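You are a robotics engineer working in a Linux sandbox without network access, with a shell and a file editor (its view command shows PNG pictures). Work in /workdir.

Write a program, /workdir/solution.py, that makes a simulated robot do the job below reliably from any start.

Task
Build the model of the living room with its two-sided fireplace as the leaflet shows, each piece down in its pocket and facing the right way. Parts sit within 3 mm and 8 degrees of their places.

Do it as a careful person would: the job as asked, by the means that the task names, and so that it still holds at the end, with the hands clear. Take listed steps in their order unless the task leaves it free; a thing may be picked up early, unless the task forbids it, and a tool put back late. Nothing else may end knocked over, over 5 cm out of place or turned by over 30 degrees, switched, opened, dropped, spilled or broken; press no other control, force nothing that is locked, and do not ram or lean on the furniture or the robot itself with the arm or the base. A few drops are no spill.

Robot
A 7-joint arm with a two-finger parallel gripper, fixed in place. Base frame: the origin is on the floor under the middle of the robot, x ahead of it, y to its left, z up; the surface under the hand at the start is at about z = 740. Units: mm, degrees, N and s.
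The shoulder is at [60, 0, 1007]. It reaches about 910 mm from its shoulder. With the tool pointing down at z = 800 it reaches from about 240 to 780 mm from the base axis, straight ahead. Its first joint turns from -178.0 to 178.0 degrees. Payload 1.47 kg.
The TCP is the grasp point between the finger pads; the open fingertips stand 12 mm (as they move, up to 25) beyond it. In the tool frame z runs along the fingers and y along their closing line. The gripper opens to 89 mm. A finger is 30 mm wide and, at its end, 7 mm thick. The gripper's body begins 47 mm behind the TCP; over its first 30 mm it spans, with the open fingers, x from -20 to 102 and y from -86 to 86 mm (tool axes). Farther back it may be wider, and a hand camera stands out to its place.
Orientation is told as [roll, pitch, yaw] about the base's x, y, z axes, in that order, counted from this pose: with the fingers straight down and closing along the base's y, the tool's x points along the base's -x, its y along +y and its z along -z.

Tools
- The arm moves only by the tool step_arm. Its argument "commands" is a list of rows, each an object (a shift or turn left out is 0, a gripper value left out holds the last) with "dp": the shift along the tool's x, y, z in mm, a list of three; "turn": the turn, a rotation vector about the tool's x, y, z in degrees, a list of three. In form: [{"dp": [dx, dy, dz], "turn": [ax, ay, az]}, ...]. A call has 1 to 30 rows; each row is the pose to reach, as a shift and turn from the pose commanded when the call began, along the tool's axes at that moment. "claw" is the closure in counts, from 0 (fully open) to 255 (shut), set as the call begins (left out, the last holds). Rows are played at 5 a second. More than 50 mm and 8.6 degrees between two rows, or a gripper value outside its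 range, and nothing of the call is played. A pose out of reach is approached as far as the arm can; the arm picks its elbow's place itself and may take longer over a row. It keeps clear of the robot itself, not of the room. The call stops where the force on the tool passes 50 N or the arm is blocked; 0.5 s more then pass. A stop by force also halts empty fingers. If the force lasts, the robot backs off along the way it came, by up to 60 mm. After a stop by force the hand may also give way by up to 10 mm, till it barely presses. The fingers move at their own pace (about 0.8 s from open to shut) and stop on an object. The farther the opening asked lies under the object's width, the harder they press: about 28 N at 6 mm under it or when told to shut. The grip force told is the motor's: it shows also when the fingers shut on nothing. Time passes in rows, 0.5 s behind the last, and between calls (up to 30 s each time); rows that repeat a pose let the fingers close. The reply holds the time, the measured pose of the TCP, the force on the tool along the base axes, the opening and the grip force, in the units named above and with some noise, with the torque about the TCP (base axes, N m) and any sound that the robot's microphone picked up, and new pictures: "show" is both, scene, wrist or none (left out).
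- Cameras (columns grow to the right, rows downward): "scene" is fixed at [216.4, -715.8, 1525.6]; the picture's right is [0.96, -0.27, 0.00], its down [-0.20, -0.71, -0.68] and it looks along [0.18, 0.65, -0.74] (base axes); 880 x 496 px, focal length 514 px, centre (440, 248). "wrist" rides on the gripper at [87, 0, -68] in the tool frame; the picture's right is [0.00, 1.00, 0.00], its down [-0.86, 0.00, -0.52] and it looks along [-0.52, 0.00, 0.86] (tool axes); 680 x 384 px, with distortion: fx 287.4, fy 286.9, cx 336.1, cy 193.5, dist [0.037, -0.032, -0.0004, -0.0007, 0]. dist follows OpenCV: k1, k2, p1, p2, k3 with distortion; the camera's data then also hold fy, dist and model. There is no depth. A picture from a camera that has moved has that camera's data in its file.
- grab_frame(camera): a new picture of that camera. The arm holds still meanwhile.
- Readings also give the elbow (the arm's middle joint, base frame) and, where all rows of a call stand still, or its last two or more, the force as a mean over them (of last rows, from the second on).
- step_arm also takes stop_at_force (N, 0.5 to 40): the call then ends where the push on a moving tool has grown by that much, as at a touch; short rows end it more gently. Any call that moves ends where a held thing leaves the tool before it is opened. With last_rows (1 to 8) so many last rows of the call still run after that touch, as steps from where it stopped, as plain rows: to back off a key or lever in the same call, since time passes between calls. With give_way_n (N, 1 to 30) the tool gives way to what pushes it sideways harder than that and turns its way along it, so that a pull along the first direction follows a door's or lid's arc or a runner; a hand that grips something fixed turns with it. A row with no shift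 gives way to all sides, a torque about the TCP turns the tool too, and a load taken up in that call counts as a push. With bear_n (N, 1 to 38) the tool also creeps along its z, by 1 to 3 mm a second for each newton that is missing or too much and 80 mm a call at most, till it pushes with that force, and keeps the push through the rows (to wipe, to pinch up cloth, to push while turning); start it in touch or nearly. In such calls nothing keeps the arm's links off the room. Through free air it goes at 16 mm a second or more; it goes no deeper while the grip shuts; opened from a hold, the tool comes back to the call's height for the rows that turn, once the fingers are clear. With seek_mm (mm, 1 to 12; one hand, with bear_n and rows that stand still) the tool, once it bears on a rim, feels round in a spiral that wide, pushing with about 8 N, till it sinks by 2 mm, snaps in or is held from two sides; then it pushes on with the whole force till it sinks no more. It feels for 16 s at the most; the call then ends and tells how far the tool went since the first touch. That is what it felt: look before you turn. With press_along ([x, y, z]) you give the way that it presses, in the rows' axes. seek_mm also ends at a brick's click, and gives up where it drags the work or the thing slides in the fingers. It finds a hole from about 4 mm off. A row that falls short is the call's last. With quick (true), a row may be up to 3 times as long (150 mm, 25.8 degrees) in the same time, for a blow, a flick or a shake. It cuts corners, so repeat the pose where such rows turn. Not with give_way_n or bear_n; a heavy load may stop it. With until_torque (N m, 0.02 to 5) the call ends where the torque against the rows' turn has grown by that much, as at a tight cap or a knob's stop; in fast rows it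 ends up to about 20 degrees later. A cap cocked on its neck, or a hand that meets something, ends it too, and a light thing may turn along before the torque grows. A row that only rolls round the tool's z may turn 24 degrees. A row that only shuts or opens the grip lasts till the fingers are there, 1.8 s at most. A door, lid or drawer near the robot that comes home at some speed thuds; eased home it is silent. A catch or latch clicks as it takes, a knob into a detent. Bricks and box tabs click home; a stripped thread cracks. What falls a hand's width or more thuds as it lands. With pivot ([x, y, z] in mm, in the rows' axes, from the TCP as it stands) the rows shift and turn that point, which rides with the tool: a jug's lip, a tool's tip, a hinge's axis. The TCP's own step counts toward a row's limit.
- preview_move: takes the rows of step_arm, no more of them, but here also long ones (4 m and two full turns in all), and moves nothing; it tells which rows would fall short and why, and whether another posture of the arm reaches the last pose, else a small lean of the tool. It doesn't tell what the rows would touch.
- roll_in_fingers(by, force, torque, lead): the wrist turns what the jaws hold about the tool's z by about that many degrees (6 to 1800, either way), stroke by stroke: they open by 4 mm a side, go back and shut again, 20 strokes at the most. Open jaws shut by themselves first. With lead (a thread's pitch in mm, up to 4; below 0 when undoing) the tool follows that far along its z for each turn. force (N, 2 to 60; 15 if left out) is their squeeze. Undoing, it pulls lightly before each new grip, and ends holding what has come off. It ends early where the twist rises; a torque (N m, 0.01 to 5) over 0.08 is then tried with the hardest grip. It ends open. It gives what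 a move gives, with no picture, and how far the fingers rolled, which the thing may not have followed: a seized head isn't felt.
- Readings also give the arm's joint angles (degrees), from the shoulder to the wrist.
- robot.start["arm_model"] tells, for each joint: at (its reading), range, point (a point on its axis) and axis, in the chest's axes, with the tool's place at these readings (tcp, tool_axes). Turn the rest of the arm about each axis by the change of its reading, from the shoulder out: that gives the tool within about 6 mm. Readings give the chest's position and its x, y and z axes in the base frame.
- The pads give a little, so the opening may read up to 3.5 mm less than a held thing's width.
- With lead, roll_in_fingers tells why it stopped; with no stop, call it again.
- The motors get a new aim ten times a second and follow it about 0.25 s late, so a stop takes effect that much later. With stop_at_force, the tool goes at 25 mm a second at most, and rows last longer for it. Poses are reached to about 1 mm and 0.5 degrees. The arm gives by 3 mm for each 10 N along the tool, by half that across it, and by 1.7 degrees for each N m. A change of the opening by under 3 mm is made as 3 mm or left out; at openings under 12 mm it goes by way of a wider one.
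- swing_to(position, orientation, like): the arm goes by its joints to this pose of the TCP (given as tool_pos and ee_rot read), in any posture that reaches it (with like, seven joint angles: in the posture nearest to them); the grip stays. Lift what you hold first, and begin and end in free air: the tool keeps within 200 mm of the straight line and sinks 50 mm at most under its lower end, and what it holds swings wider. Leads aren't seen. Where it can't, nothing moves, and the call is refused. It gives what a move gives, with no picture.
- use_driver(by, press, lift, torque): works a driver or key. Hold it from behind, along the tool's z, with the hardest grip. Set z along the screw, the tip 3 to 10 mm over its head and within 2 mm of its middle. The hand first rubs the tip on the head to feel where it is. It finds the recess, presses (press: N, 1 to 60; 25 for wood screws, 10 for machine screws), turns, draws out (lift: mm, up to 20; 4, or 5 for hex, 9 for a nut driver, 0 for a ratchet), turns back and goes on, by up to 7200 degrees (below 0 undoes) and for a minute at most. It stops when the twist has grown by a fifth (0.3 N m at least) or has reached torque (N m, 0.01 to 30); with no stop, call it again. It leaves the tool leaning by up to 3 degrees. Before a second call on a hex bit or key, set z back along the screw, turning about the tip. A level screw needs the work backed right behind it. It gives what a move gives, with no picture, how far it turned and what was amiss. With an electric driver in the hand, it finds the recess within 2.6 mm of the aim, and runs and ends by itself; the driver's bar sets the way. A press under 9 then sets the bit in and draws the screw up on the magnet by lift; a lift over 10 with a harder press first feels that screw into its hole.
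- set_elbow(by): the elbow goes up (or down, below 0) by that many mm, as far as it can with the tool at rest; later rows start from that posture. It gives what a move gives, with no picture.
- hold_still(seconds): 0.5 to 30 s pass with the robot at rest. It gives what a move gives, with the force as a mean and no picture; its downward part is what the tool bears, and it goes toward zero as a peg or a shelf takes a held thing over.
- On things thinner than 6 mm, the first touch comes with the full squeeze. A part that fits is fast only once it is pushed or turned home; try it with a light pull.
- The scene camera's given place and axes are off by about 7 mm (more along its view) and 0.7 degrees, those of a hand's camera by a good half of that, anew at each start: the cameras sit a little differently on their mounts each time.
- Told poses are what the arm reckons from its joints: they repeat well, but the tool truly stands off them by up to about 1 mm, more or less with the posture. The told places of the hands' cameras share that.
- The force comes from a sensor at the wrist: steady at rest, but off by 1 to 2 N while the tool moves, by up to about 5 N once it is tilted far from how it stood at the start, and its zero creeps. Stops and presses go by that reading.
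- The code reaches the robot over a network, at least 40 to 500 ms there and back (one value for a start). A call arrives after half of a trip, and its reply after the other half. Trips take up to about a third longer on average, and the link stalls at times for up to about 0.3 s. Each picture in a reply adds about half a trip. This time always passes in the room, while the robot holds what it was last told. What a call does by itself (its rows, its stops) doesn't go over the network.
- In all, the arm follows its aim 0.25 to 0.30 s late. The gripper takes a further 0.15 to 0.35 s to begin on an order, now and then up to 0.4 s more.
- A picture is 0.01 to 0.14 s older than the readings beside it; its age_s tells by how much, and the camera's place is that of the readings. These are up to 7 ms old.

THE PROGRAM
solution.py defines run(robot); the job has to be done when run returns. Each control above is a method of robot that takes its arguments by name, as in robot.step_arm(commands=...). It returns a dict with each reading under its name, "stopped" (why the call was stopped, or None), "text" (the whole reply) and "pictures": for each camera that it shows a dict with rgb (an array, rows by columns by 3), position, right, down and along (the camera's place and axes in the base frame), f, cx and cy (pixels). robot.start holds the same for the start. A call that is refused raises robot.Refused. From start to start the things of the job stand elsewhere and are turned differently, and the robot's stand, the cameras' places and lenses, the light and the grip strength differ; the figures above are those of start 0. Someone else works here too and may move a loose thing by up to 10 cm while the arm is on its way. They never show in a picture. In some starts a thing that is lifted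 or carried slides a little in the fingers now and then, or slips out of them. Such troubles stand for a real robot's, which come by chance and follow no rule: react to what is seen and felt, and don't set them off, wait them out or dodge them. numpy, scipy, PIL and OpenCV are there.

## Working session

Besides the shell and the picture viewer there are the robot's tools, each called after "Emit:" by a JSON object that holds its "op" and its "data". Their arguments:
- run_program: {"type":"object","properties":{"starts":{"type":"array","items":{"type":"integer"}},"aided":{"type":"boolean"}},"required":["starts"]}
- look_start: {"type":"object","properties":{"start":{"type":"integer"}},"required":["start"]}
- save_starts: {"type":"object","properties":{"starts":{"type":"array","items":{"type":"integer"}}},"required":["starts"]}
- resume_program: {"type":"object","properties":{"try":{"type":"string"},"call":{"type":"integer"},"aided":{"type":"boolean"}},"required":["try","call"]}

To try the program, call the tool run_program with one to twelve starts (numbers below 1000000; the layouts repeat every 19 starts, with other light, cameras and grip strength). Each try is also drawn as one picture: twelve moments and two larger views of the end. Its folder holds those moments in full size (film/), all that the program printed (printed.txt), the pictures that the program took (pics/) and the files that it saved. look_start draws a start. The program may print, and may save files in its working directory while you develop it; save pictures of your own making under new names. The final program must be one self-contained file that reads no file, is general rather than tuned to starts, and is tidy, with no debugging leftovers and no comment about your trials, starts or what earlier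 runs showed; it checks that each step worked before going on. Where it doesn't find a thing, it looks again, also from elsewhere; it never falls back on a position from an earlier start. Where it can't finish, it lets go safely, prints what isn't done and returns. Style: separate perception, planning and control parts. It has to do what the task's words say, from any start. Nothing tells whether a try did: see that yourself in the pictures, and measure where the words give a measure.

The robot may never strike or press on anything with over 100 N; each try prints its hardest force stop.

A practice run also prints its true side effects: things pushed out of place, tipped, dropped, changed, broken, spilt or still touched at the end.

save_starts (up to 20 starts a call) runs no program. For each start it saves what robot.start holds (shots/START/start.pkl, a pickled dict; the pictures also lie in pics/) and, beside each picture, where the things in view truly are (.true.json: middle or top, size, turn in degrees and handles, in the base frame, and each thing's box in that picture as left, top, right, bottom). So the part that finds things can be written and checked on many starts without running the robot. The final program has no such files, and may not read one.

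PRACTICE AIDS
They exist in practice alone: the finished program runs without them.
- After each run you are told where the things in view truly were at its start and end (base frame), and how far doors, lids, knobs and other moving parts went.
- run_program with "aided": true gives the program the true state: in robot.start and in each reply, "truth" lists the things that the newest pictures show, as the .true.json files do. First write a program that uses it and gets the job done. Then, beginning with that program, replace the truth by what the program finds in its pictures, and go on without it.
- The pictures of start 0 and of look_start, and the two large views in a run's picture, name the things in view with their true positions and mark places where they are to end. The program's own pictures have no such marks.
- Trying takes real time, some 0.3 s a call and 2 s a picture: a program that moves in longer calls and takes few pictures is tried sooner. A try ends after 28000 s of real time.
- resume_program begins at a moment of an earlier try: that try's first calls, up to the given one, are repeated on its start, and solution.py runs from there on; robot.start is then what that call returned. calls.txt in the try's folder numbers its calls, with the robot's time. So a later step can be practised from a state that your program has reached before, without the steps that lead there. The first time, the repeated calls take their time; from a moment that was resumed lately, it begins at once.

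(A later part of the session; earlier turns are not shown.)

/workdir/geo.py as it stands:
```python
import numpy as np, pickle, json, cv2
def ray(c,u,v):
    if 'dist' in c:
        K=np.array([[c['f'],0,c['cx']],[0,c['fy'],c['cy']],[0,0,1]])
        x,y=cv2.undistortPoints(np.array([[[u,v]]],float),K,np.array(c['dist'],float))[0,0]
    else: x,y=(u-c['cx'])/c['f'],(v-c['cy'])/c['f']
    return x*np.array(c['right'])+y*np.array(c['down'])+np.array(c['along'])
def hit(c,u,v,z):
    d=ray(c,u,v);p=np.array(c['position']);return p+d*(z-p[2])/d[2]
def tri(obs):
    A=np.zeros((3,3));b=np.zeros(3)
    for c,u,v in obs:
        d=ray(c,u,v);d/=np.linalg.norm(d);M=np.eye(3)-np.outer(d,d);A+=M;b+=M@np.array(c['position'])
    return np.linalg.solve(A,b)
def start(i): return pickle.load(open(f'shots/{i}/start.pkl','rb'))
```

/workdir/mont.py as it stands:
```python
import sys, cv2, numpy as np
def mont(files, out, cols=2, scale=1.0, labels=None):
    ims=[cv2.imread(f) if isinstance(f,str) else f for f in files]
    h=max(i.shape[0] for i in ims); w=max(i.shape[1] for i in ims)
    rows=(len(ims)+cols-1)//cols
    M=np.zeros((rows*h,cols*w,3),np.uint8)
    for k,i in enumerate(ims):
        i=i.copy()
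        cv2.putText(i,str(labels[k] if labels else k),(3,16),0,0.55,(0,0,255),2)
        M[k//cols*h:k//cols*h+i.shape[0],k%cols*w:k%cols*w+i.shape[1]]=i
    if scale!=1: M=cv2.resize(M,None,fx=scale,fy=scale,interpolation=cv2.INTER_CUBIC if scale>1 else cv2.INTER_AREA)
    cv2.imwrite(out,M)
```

View /workdir/v/b.png

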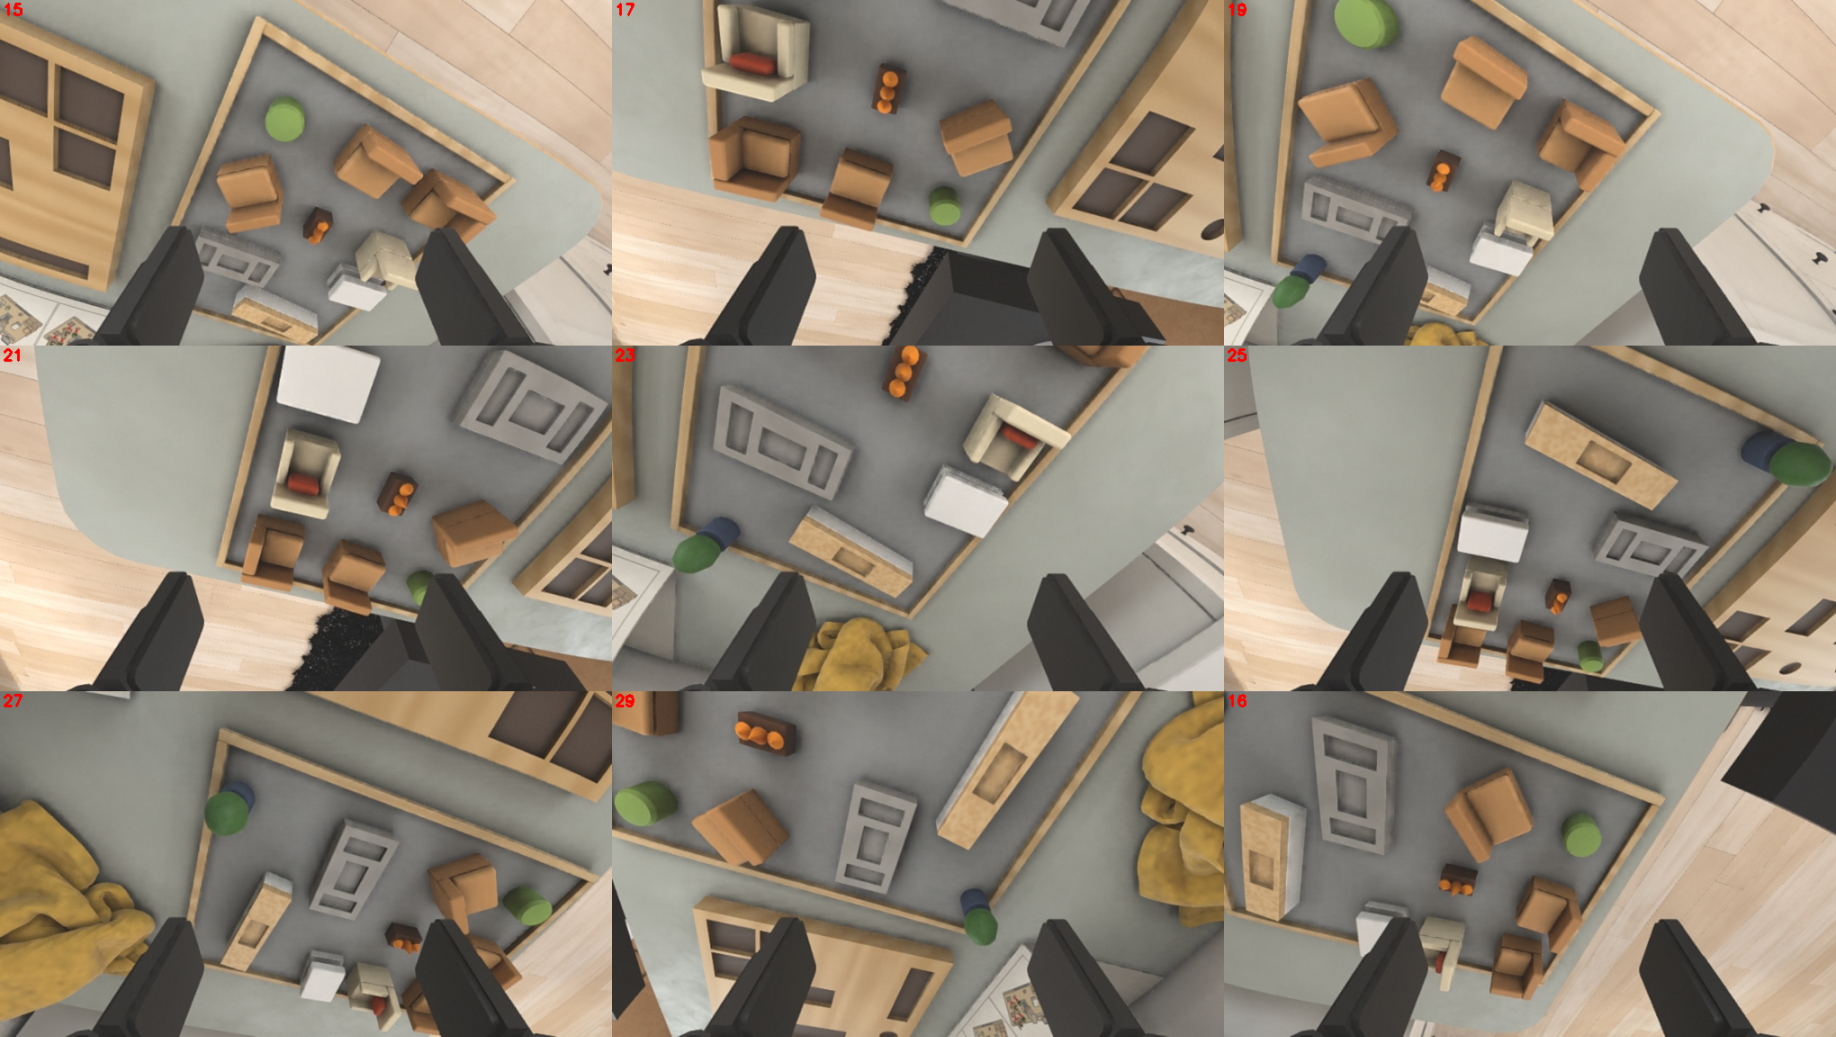

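View /workdir/v/c.png

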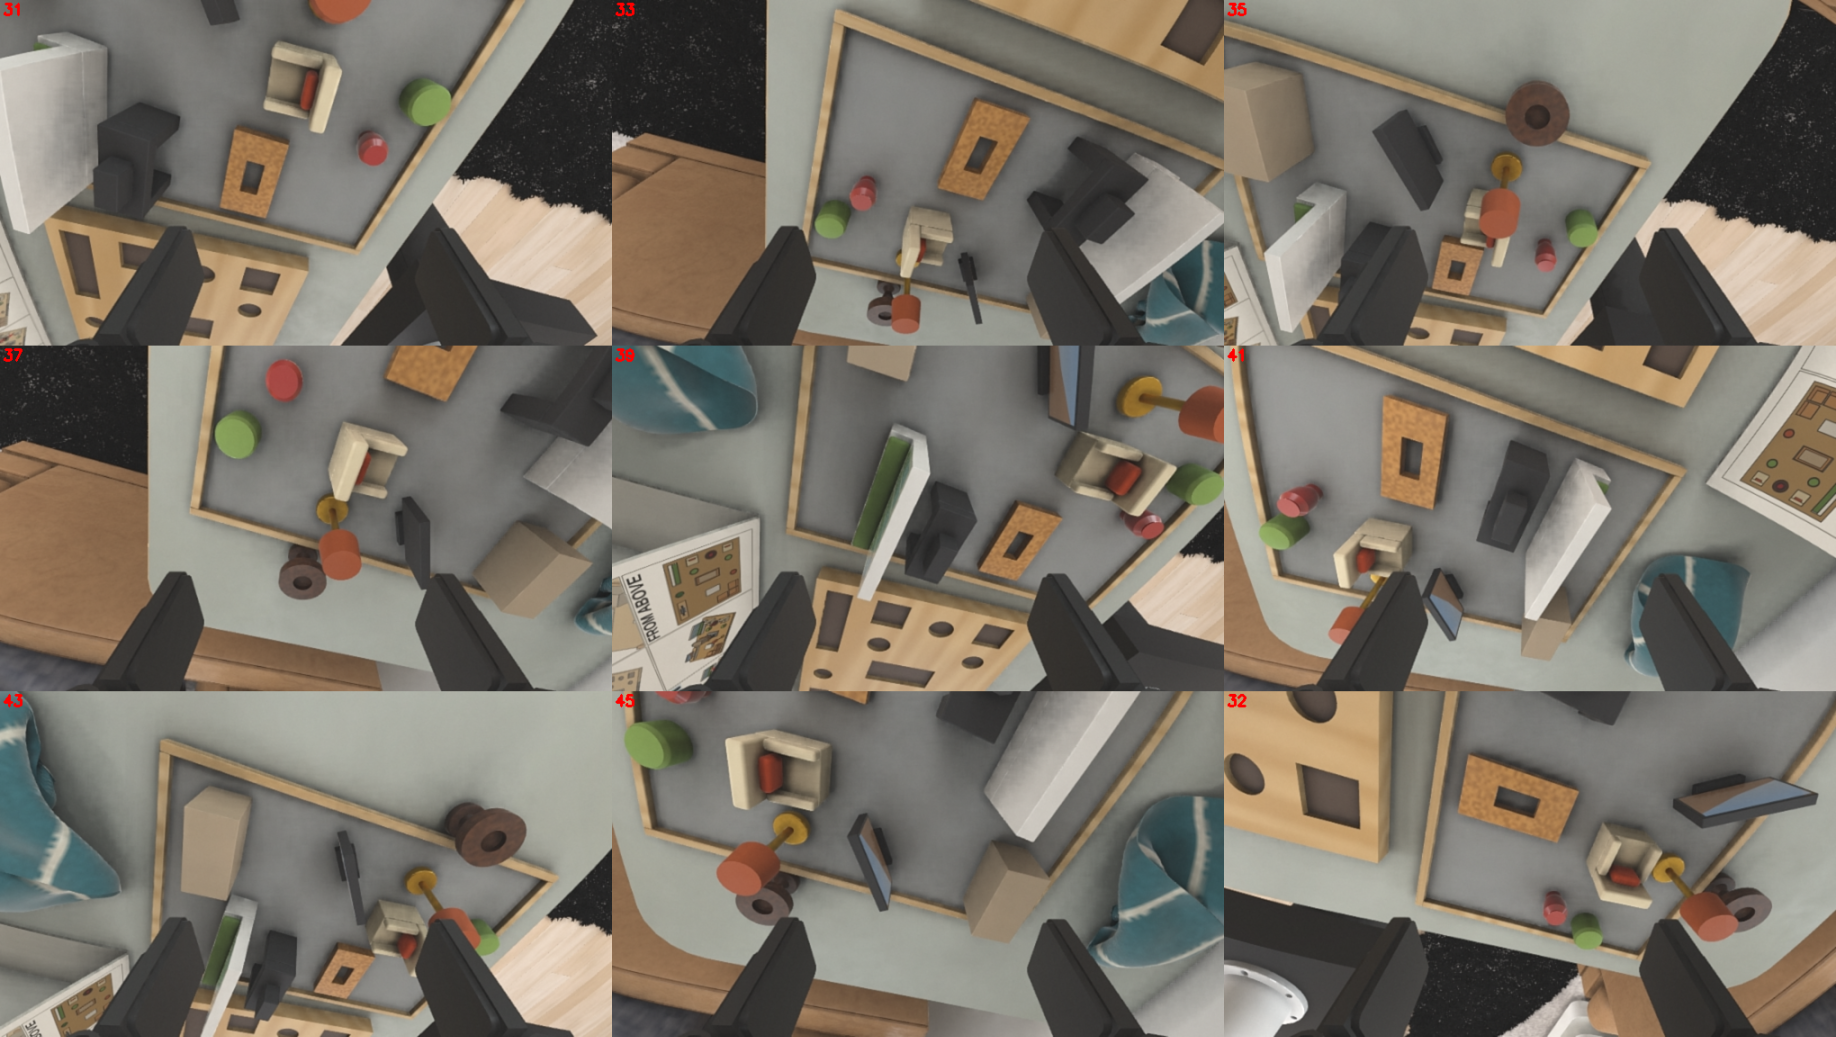

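```bash
cd /workdir
cat >> geo.py <<'E'
def proj(c,P):
    d=np.asarray(P,float)-c['position'];z=d@c['along'];x=d@c['right']/z;y=d@c['down']/z
    if 'dist' in c:
        k1,k2,p1,p2,k3=c['dist'];r=x*x+y*y;s=1+k1*r+k2*r*r
        x,y=x*s+2*p1*x*y+p2*(r+2*x*x),y*s+p1*(r+2*y*y)+2*p2*x*y
    return np.stack([c['cx']+c['f']*x,c['cy']+c.get('fy',c['f'])*y],-1)
E
python3 -c "
from geo import *
from mont import *
L=pickle.load(open('runs/004_start0/log.pkl','rb'))
out=[]
for k in (1,5):
    c=L[k]['pictures']['wrist']
    a=np.radians(3.0);ex=np.array([np.cos(a),np.sin(a),0]);ey=np.array([-np.sin(a),np.cos(a),0])
    U,V=np.meshgrid(np.arange(-190,190,.4),np.arange(-145,145,.4))
    P=np.array([452,40,757.])-U[...,None]*ey-V[...,None]*ex
    uv=proj(c,P).astype(np.float32)
    out.append(cv2.remap(c['rgb'][:,:,::-1],uv[...,0],uv[...,1],cv2.INTER_CUBIC))
mont(out,'v/a.png',2)
"
```

```text
(no output)
```

View /workdir/v/a.png

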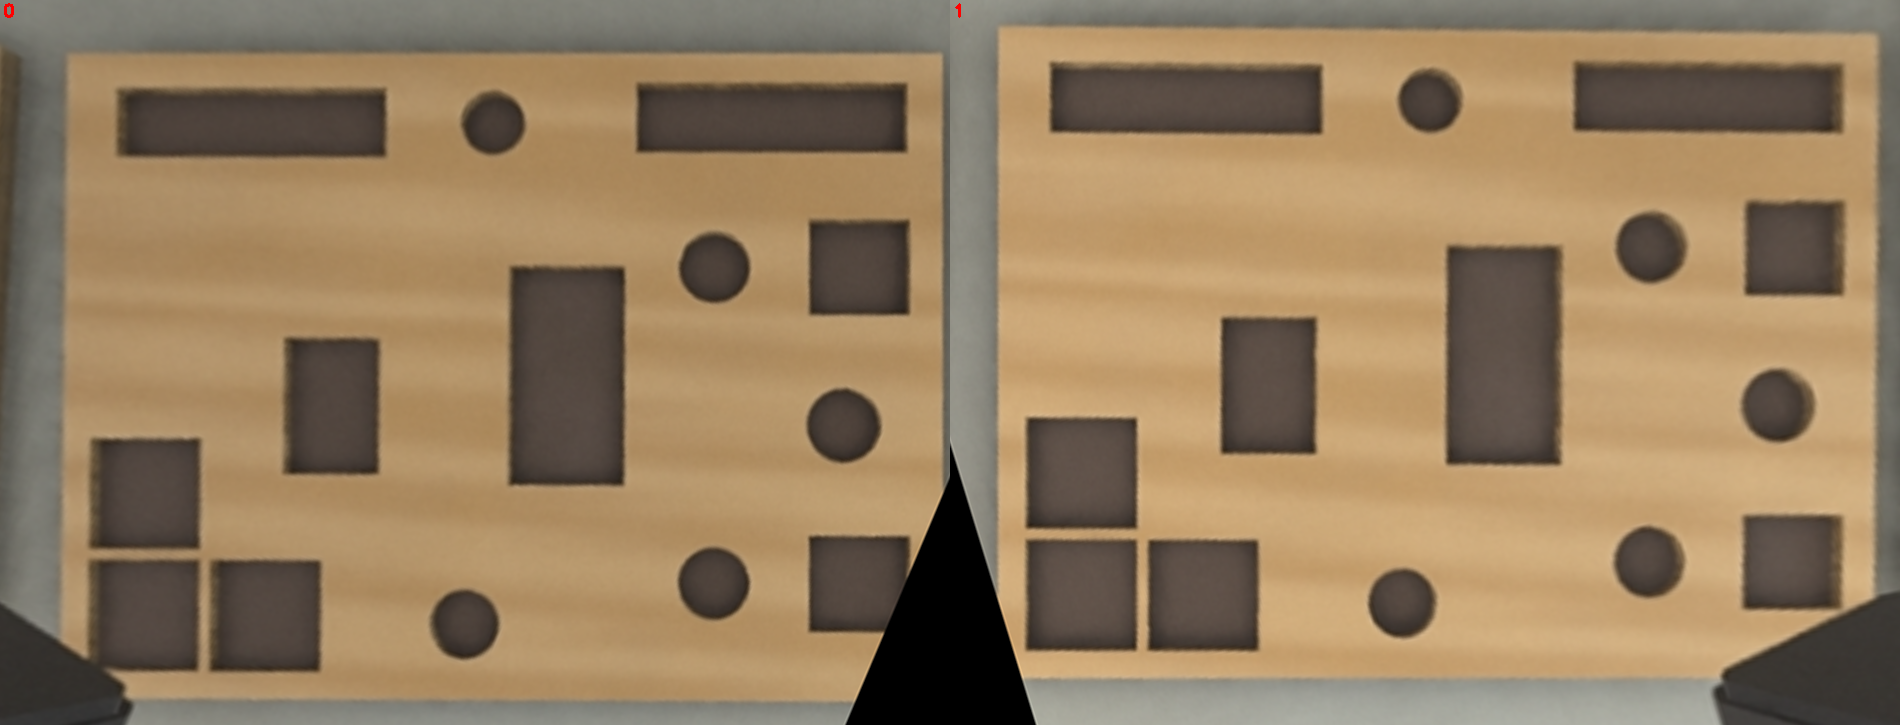

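```bash
cd /workdir; cat > platefit.py <<'E'
from geo import *
from scipy.spatial.transform import Rotation as Rot
from scipy.optimize import least_squares
import sys
np.set_printoptions(precision=2,suppress=True,linewidth=160)
L=pickle.load(open(sys.argv[1] if len(sys.argv)>1 else 'runs/004_start0/log.pkl','rb'))[:15]
C=[l['pictures']['wrist'] for l in L]
px=[(67,53,942,698),(117,89,386,156),(638,84,906,152),(810,221,909,314),(810,537,909,631),(510,267,624,485),(285,339,379,473),(91,438,200,548),(90,560,199,669),(211,561,320,670)]
cp=[(493,123,32),(714,267,35),(713,583,35),(843,425,37),(464,624,34)]
s=.394;cx,cy=504,376
G=[[((a+c)/2-cx)*s,-((b+d)/2-cy)*s,(c-a)*s,(d-b)*s] for a,b,c,d in px]+[[(a-cx)*s,-(b-cy)*s,2*r*s,2*r*s] for a,b,r in cp]
G=np.array(G);NR=len(px)
idx=[];U=[];N=[]
for k,g in enumerate(G):
    if k<NR:
        for ax in (0,1):
            for sg in (-1,1):
                n=int(g[2+1-ax]/(4 if k else 10))
                for t in np.linspace(-.5+4/g[3-ax],.5-4/g[3-ax],n):
                    u=[0,0];u[ax]=sg*.5;u[1-ax]=t;nn=[0,0];nn[ax]=sg*(1 if k==0 else -1);idx.append(k);U.append(u);N.append(nn)
    else:
        for t in np.linspace(0,2*np.pi,24,endpoint=False): idx.append(k);U.append([.5*np.cos(t),.5*np.sin(t)]);N.append([-np.cos(t),-np.sin(t)])
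idx=np.array(idx);U=np.array(U);N=np.c_[np.array(N),np.zeros(len(N))]
def unpack(x): return x[:6],x[6:12],x[12:12+G.size].reshape(-1,4),x[12+G.size:].reshape(-1,6)
def cam(k,he,e):
    c=dict(C[k]);R=np.c_[c['right'],c['down'],c['along']]
    c['position']=c['position']+R@he[:3]+e[:3];R=Rot.from_rotvec(e[3:],degrees=True).as_matrix()@R@Rot.from_rotvec(he[3:],degrees=True).as_matrix()
    c['right'],c['down'],c['along']=R.T;return c
def pts(pp,g):
    g=g.copy();g[NR:,3]=g[NR:,2]
    R=Rot.from_euler('xyz',pp[3:],degrees=True).as_matrix()
    return np.c_[g[idx,:2]+U*g[idx,2:],np.zeros(len(U))]@R.T+pp[:3],N@R.T
x=np.r_[np.zeros(6),455,36,757,0,0,-87,G.ravel(),np.zeros(6*len(C))]
for it,(rad,free) in enumerate([(14,0),(10,0),(6,0),(4,1),(3,1),(2,1),(2,1)]):
    he,pp,g,E=unpack(x);obs=[]
    P,NN=pts(pp,g);T=np.cross(NN,[0,0,1])
    for k in range(len(C)):
        c=cam(k,he,E[k]);uv=proj(c,P);t=proj(c,P+T)-uv;t/=np.linalg.norm(t,axis=1)[:,None];n=np.c_[-t[:,1],t[:,0]]
        n*=np.sign(((proj(c,P+NN)-uv)*n).sum(1))[:,None]
        wall=((proj(c,P-[0,0,5])-uv)*n).sum(1)
        ok=(uv[:,0]>10)&(uv[:,0]<670)&(uv[:,1]>10)&(uv[:,1]<374)&((P-c['position'])@c['along']>50)&((wall<.3)|(wall>4)|(rad>5))
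        ok&=~((uv[:,1]>240)&(((uv[:,0]>60)&(uv[:,0]<240))|((uv[:,0]>450)&(uv[:,0]<640))))
        o=np.arange(-rad,rad+.01,.25);m=(uv[:,None]+o[None,:,None]*n[:,None]).astype(np.float32)
        im=cv2.GaussianBlur(c['rgb'].astype(np.float32),(0,0),.6)
        pr=cv2.remap(im,m[...,0],m[...,1],cv2.INTER_CUBIC);gr=-(pr[:,4:,0]-pr[:,:-4,0]);gr[idx==0]=-(pr[idx==0,4:,0]-pr[idx==0,:-4,0]-pr[idx==0,4:,2]+pr[idx==0,:-4,2])
        j=np.clip(gr.argmax(1),1,gr.shape[1]-2);r=np.arange(len(j));a,b,d=gr[r,j-1],gr[r,j],gr[r,j+1]
        off=o[j+2]+.25*np.clip(.5*(a-d)/(a-2*b+d-1e-6),-1,1);ok&=b>6
        obs.append((np.where(ok)[0],(uv+off[:,None]*n)[ok],n[ok]))
    def res(x):
        he,pp,g,E=unpack(x);P,_=pts(pp,g)
        r=[((proj(cam(k,he,E[k]),P[i])-q)*n).sum(1) for k,(i,q,n) in enumerate(obs)]
        return np.r_[np.concatenate(r),(g-G).ravel()*(.02 if free else 5),g[0,:2]*10,(g[7,0]-g[8,0])*0,(E/[.4,.4,.4,.06,.06,.06]).ravel()*(.6 if free else 3)]
    r=least_squares(res,x,loss='soft_l1',f_scale=.3 if free else 1,max_nfev=12);x=r.x
    print(it,np.median(abs(r.fun)),x[:12])
he,pp,g,E=unpack(x);print(g);print(E)
pickle.dump(x[:12],open('he0.pkl','wb'))
E
time python3 platefit.py
```

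```text
0 0.29739530248073176 [ -1.41   0.21   3.67  -0.62  -0.46  -0.17 452.64  30.77 760.51   0.08   0.04 -86.96]
1 0.11833661644524737 [ -1.6    0.88   5.19  -0.54  -0.44  -0.3  452.44  30.48 761.82   0.06   0.03 -86.98]
2 0.11938337075949515 [ -1.61   1.03   5.48  -0.54  -0.44  -0.31 452.44  30.55 762.15   0.06   0.02 -86.97]
3 0.07798009666298245 [ -1.73   0.91   7.64  -0.54  -0.42  -0.32 452.59  30.75 761.6    0.03   0.   -86.97]
4 0.08037010845630715 [ -1.73   0.37  10.13  -0.53  -0.42  -0.31 452.55  30.74 759.11   0.03   0.01 -86.98]
5 0.0778299638610499 [ -1.73   0.44   9.72  -0.54  -0.43  -0.31 452.55  30.74 759.5    0.03   0.01 -86.98]
6 0.07836860626446199 [ -1.73   0.43   9.76  -0.54  -0.42  -0.31 452.55  30.73 759.48   0.03   0.01 -86.98]
[[  -0.      0.    340.18  250.2 ]
 [ -98.     98.07  104.69   26.95]
 [ 104.67  100.02  105.9    26.91]
 [ 138.46   41.96   39.61   36.81]
 [ 138.71  -80.12   40.03   36.84]
 [  25.01   -0.06   44.77   84.85]
 [ -66.03  -12.07   36.76   52.81]
 [-138.82  -46.1    44.26   42.77]
 [-138.78  -93.16   44.31   42.95]
 [ -91.05  -93.17   42.7    42.89]
 [  -4.     98.02   24.69   25.22]
 [  82.04   41.98   27.62   27.58]
 [  82.03  -80.14   27.62   27.58]
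 [ 132.08  -19.07   28.6    29.16]
 [ -14.    -96.09   26.67   26.79]]
[[ 0.09 -0.07  0.12 -0.03 -0.01 -0.03]
 [-0.01 -0.07  0.33 -0.    0.01 -0.  ]
 [ 0.02 -0.09  0.27 -0.01  0.02  0.02]
 [-0.44 -0.13 -0.86 -0.02  0.06  0.01]
 [ 0.09  0.13  0.   -0.01 -0.02 -0.  ]
 [-0.01  0.06 -0.05  0.01  0.    0.  ]
 [ 0.1  -0.04  0.08 -0.01 -0.02 -0.01]
 [-0.01  0.02  0.09 -0.01 -0.04  0.01]
 [ 0.02 -0.08 -0.04  0.01 -0.02  0.  ]
 [-0.12  0.11 -0.02  0.02  0.01  0.01]
 [-0.02  0.07 -0.14  0.   -0.    0.01]
 [ 0.07  0.04 -0.16 -0.   -0.01 -0.01]
 [-0.    0.11 -0.04  0.04  0.01 -0.01]
 [ 0.03 -0.07  0.03 -0.   -0.01 -0.01]
 [-0.06  0.02 -0.04  0.    0.02  0.01]]
real	0m15.729s
user	0m25.721s
sys	0m0.244s
```

```bash
cd /workdir; cat > crops.py <<'E'
from geo import *
from mont import mont
from scipy.spatial.transform import Rotation as Rot
L=pickle.load(open('runs/004_start0/log.pkl','rb'));he=pickle.load(open('he0.pkl','rb'))
def cam(c):
    c=dict(c);R=np.c_[c['right'],c['down'],c['along']]
    c['position']=c['position']+R@he[:3];R=R@Rot.from_rotvec(he[3:6],degrees=True).as_matrix()
    c['right'],c['down'],c['along']=R.T;return c
C=[cam(l['pictures']['wrist']) for l in L]
def virt(c,p,r,n=300):
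    a=p-c['position'];d=np.linalg.norm(a);a=a/d;x=np.cross(a,[0,0,1]);x/=np.linalg.norm(x);y=np.cross(a,x)
    U,V=np.meshgrid(*[np.linspace(-r,r,n)]*2);uv=proj(c,p+U[...,None]*x+V[...,None]*y).astype(np.float32)
    return cv2.remap(c['rgb'][:,:,::-1],uv[...,0],uv[...,1],cv2.INTER_CUBIC)
def best(p,r,m=6):
    o=[]
    for k,c in enumerate(C):
        u,v=proj(c,p);a=p-c['position'];d=np.linalg.norm(a);q=r*287/d*.7
        if a@c['along']<50 or not(q<u<680-q and q<v<384-q): continue
        if v>250-q and (80-q<u<225+q or 460-q<u<620+q): continue
        el=np.degrees(np.arcsin(-a[2]/d));o.append((d+el*2,k,a/d))
    o.sort(key=lambda t:t[0]);s=[]
    for t in o:
        if all(t[2]@u[2]<.93 for u in s): s.append(t)
    return [t[1] for t in s[:m]]
def sheet(items,out,m=6,gain=1):
    ims=[];lab=[]
    for p,r in items:
        p=np.array(p,float);ks=best(p,r,m)
        for j in range(m):
            if j<len(ks):
                i=virt(C[ks[j]],p,r);ims.append((255*(i/255.)**(1/gain)).astype(np.uint8));a=C[ks[j]]['position']-p
                lab.append(f'{ks[j]} az{np.degrees(np.arctan2(a[1],a[0])):.0f} el{np.degrees(np.arcsin(a[2]/np.linalg.norm(a))):.0f}')
            else: ims.append(np.zeros((300,300,3),np.uint8));lab.append('')
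    mont(ims,out,m,labels=lab)
if __name__=='__main__':
    print(tri([(C[23],92,230),(C[25],638,132),(C[27],251,135)]))
    print(tri([(C[39],580,55),(C[37],363,180),(C[45],198,152)][1:]),tri([(C[37],355,180),(C[45],199,152)]))
    sheet([((511,392,758),58),((423,443,757),36),((369,436,771),40),((291,436,766),38),((358,289,766),38),((369,361,760),25)],'v/a.png')
E
python3 crops.py
```

```text
[554.44751363 282.24009245 781.07102966]
[ 405.93857889 -374.1810493   744.22521504] [ 402.8559758  -381.079154    733.28179038]
```

View /workdir/v/a.png

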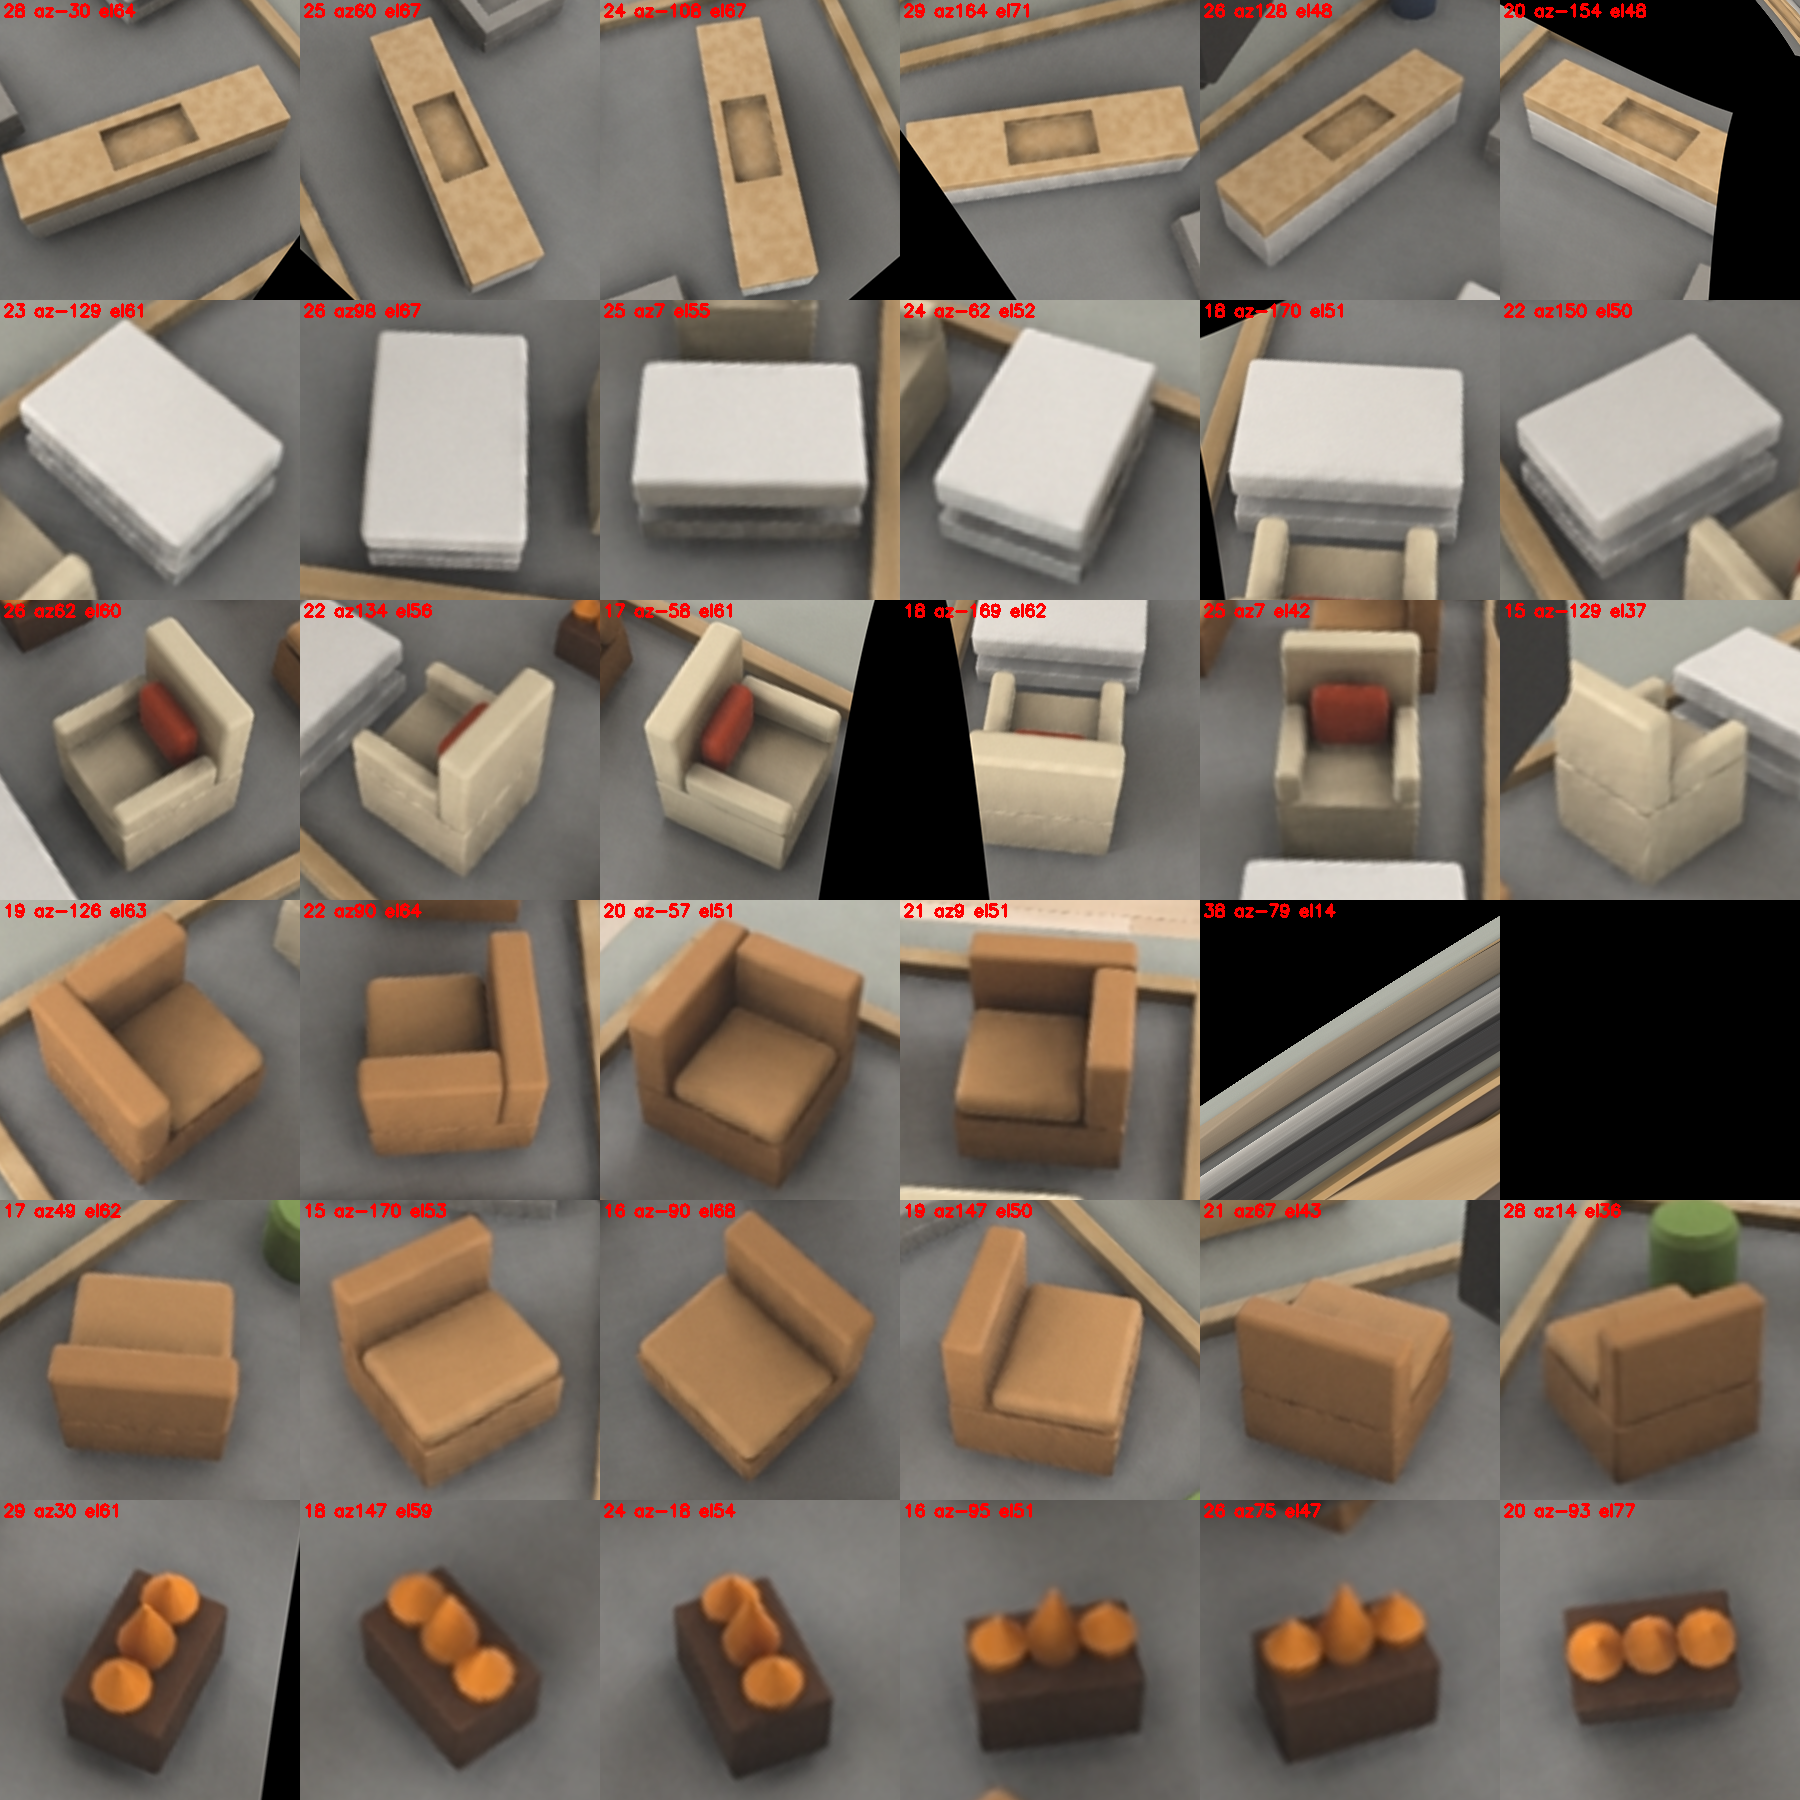

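```bash
cd /workdir; python3 -c "
from crops import *
sheet([((500,-229,776),50),((475,-365,767),42),((405,-429,760),32),((344,-295,759),20),((402,-378,780),48),((553,275,775),40)],'v/a.png',gain=1.3)
print(hit(C[41],270+90,128,815),hit(C[41],370,290,815))
"
```

```text
[ 506.5708775  -180.36751541  815.        ] [ 556.2578443  -282.02290326  815.        ]
```

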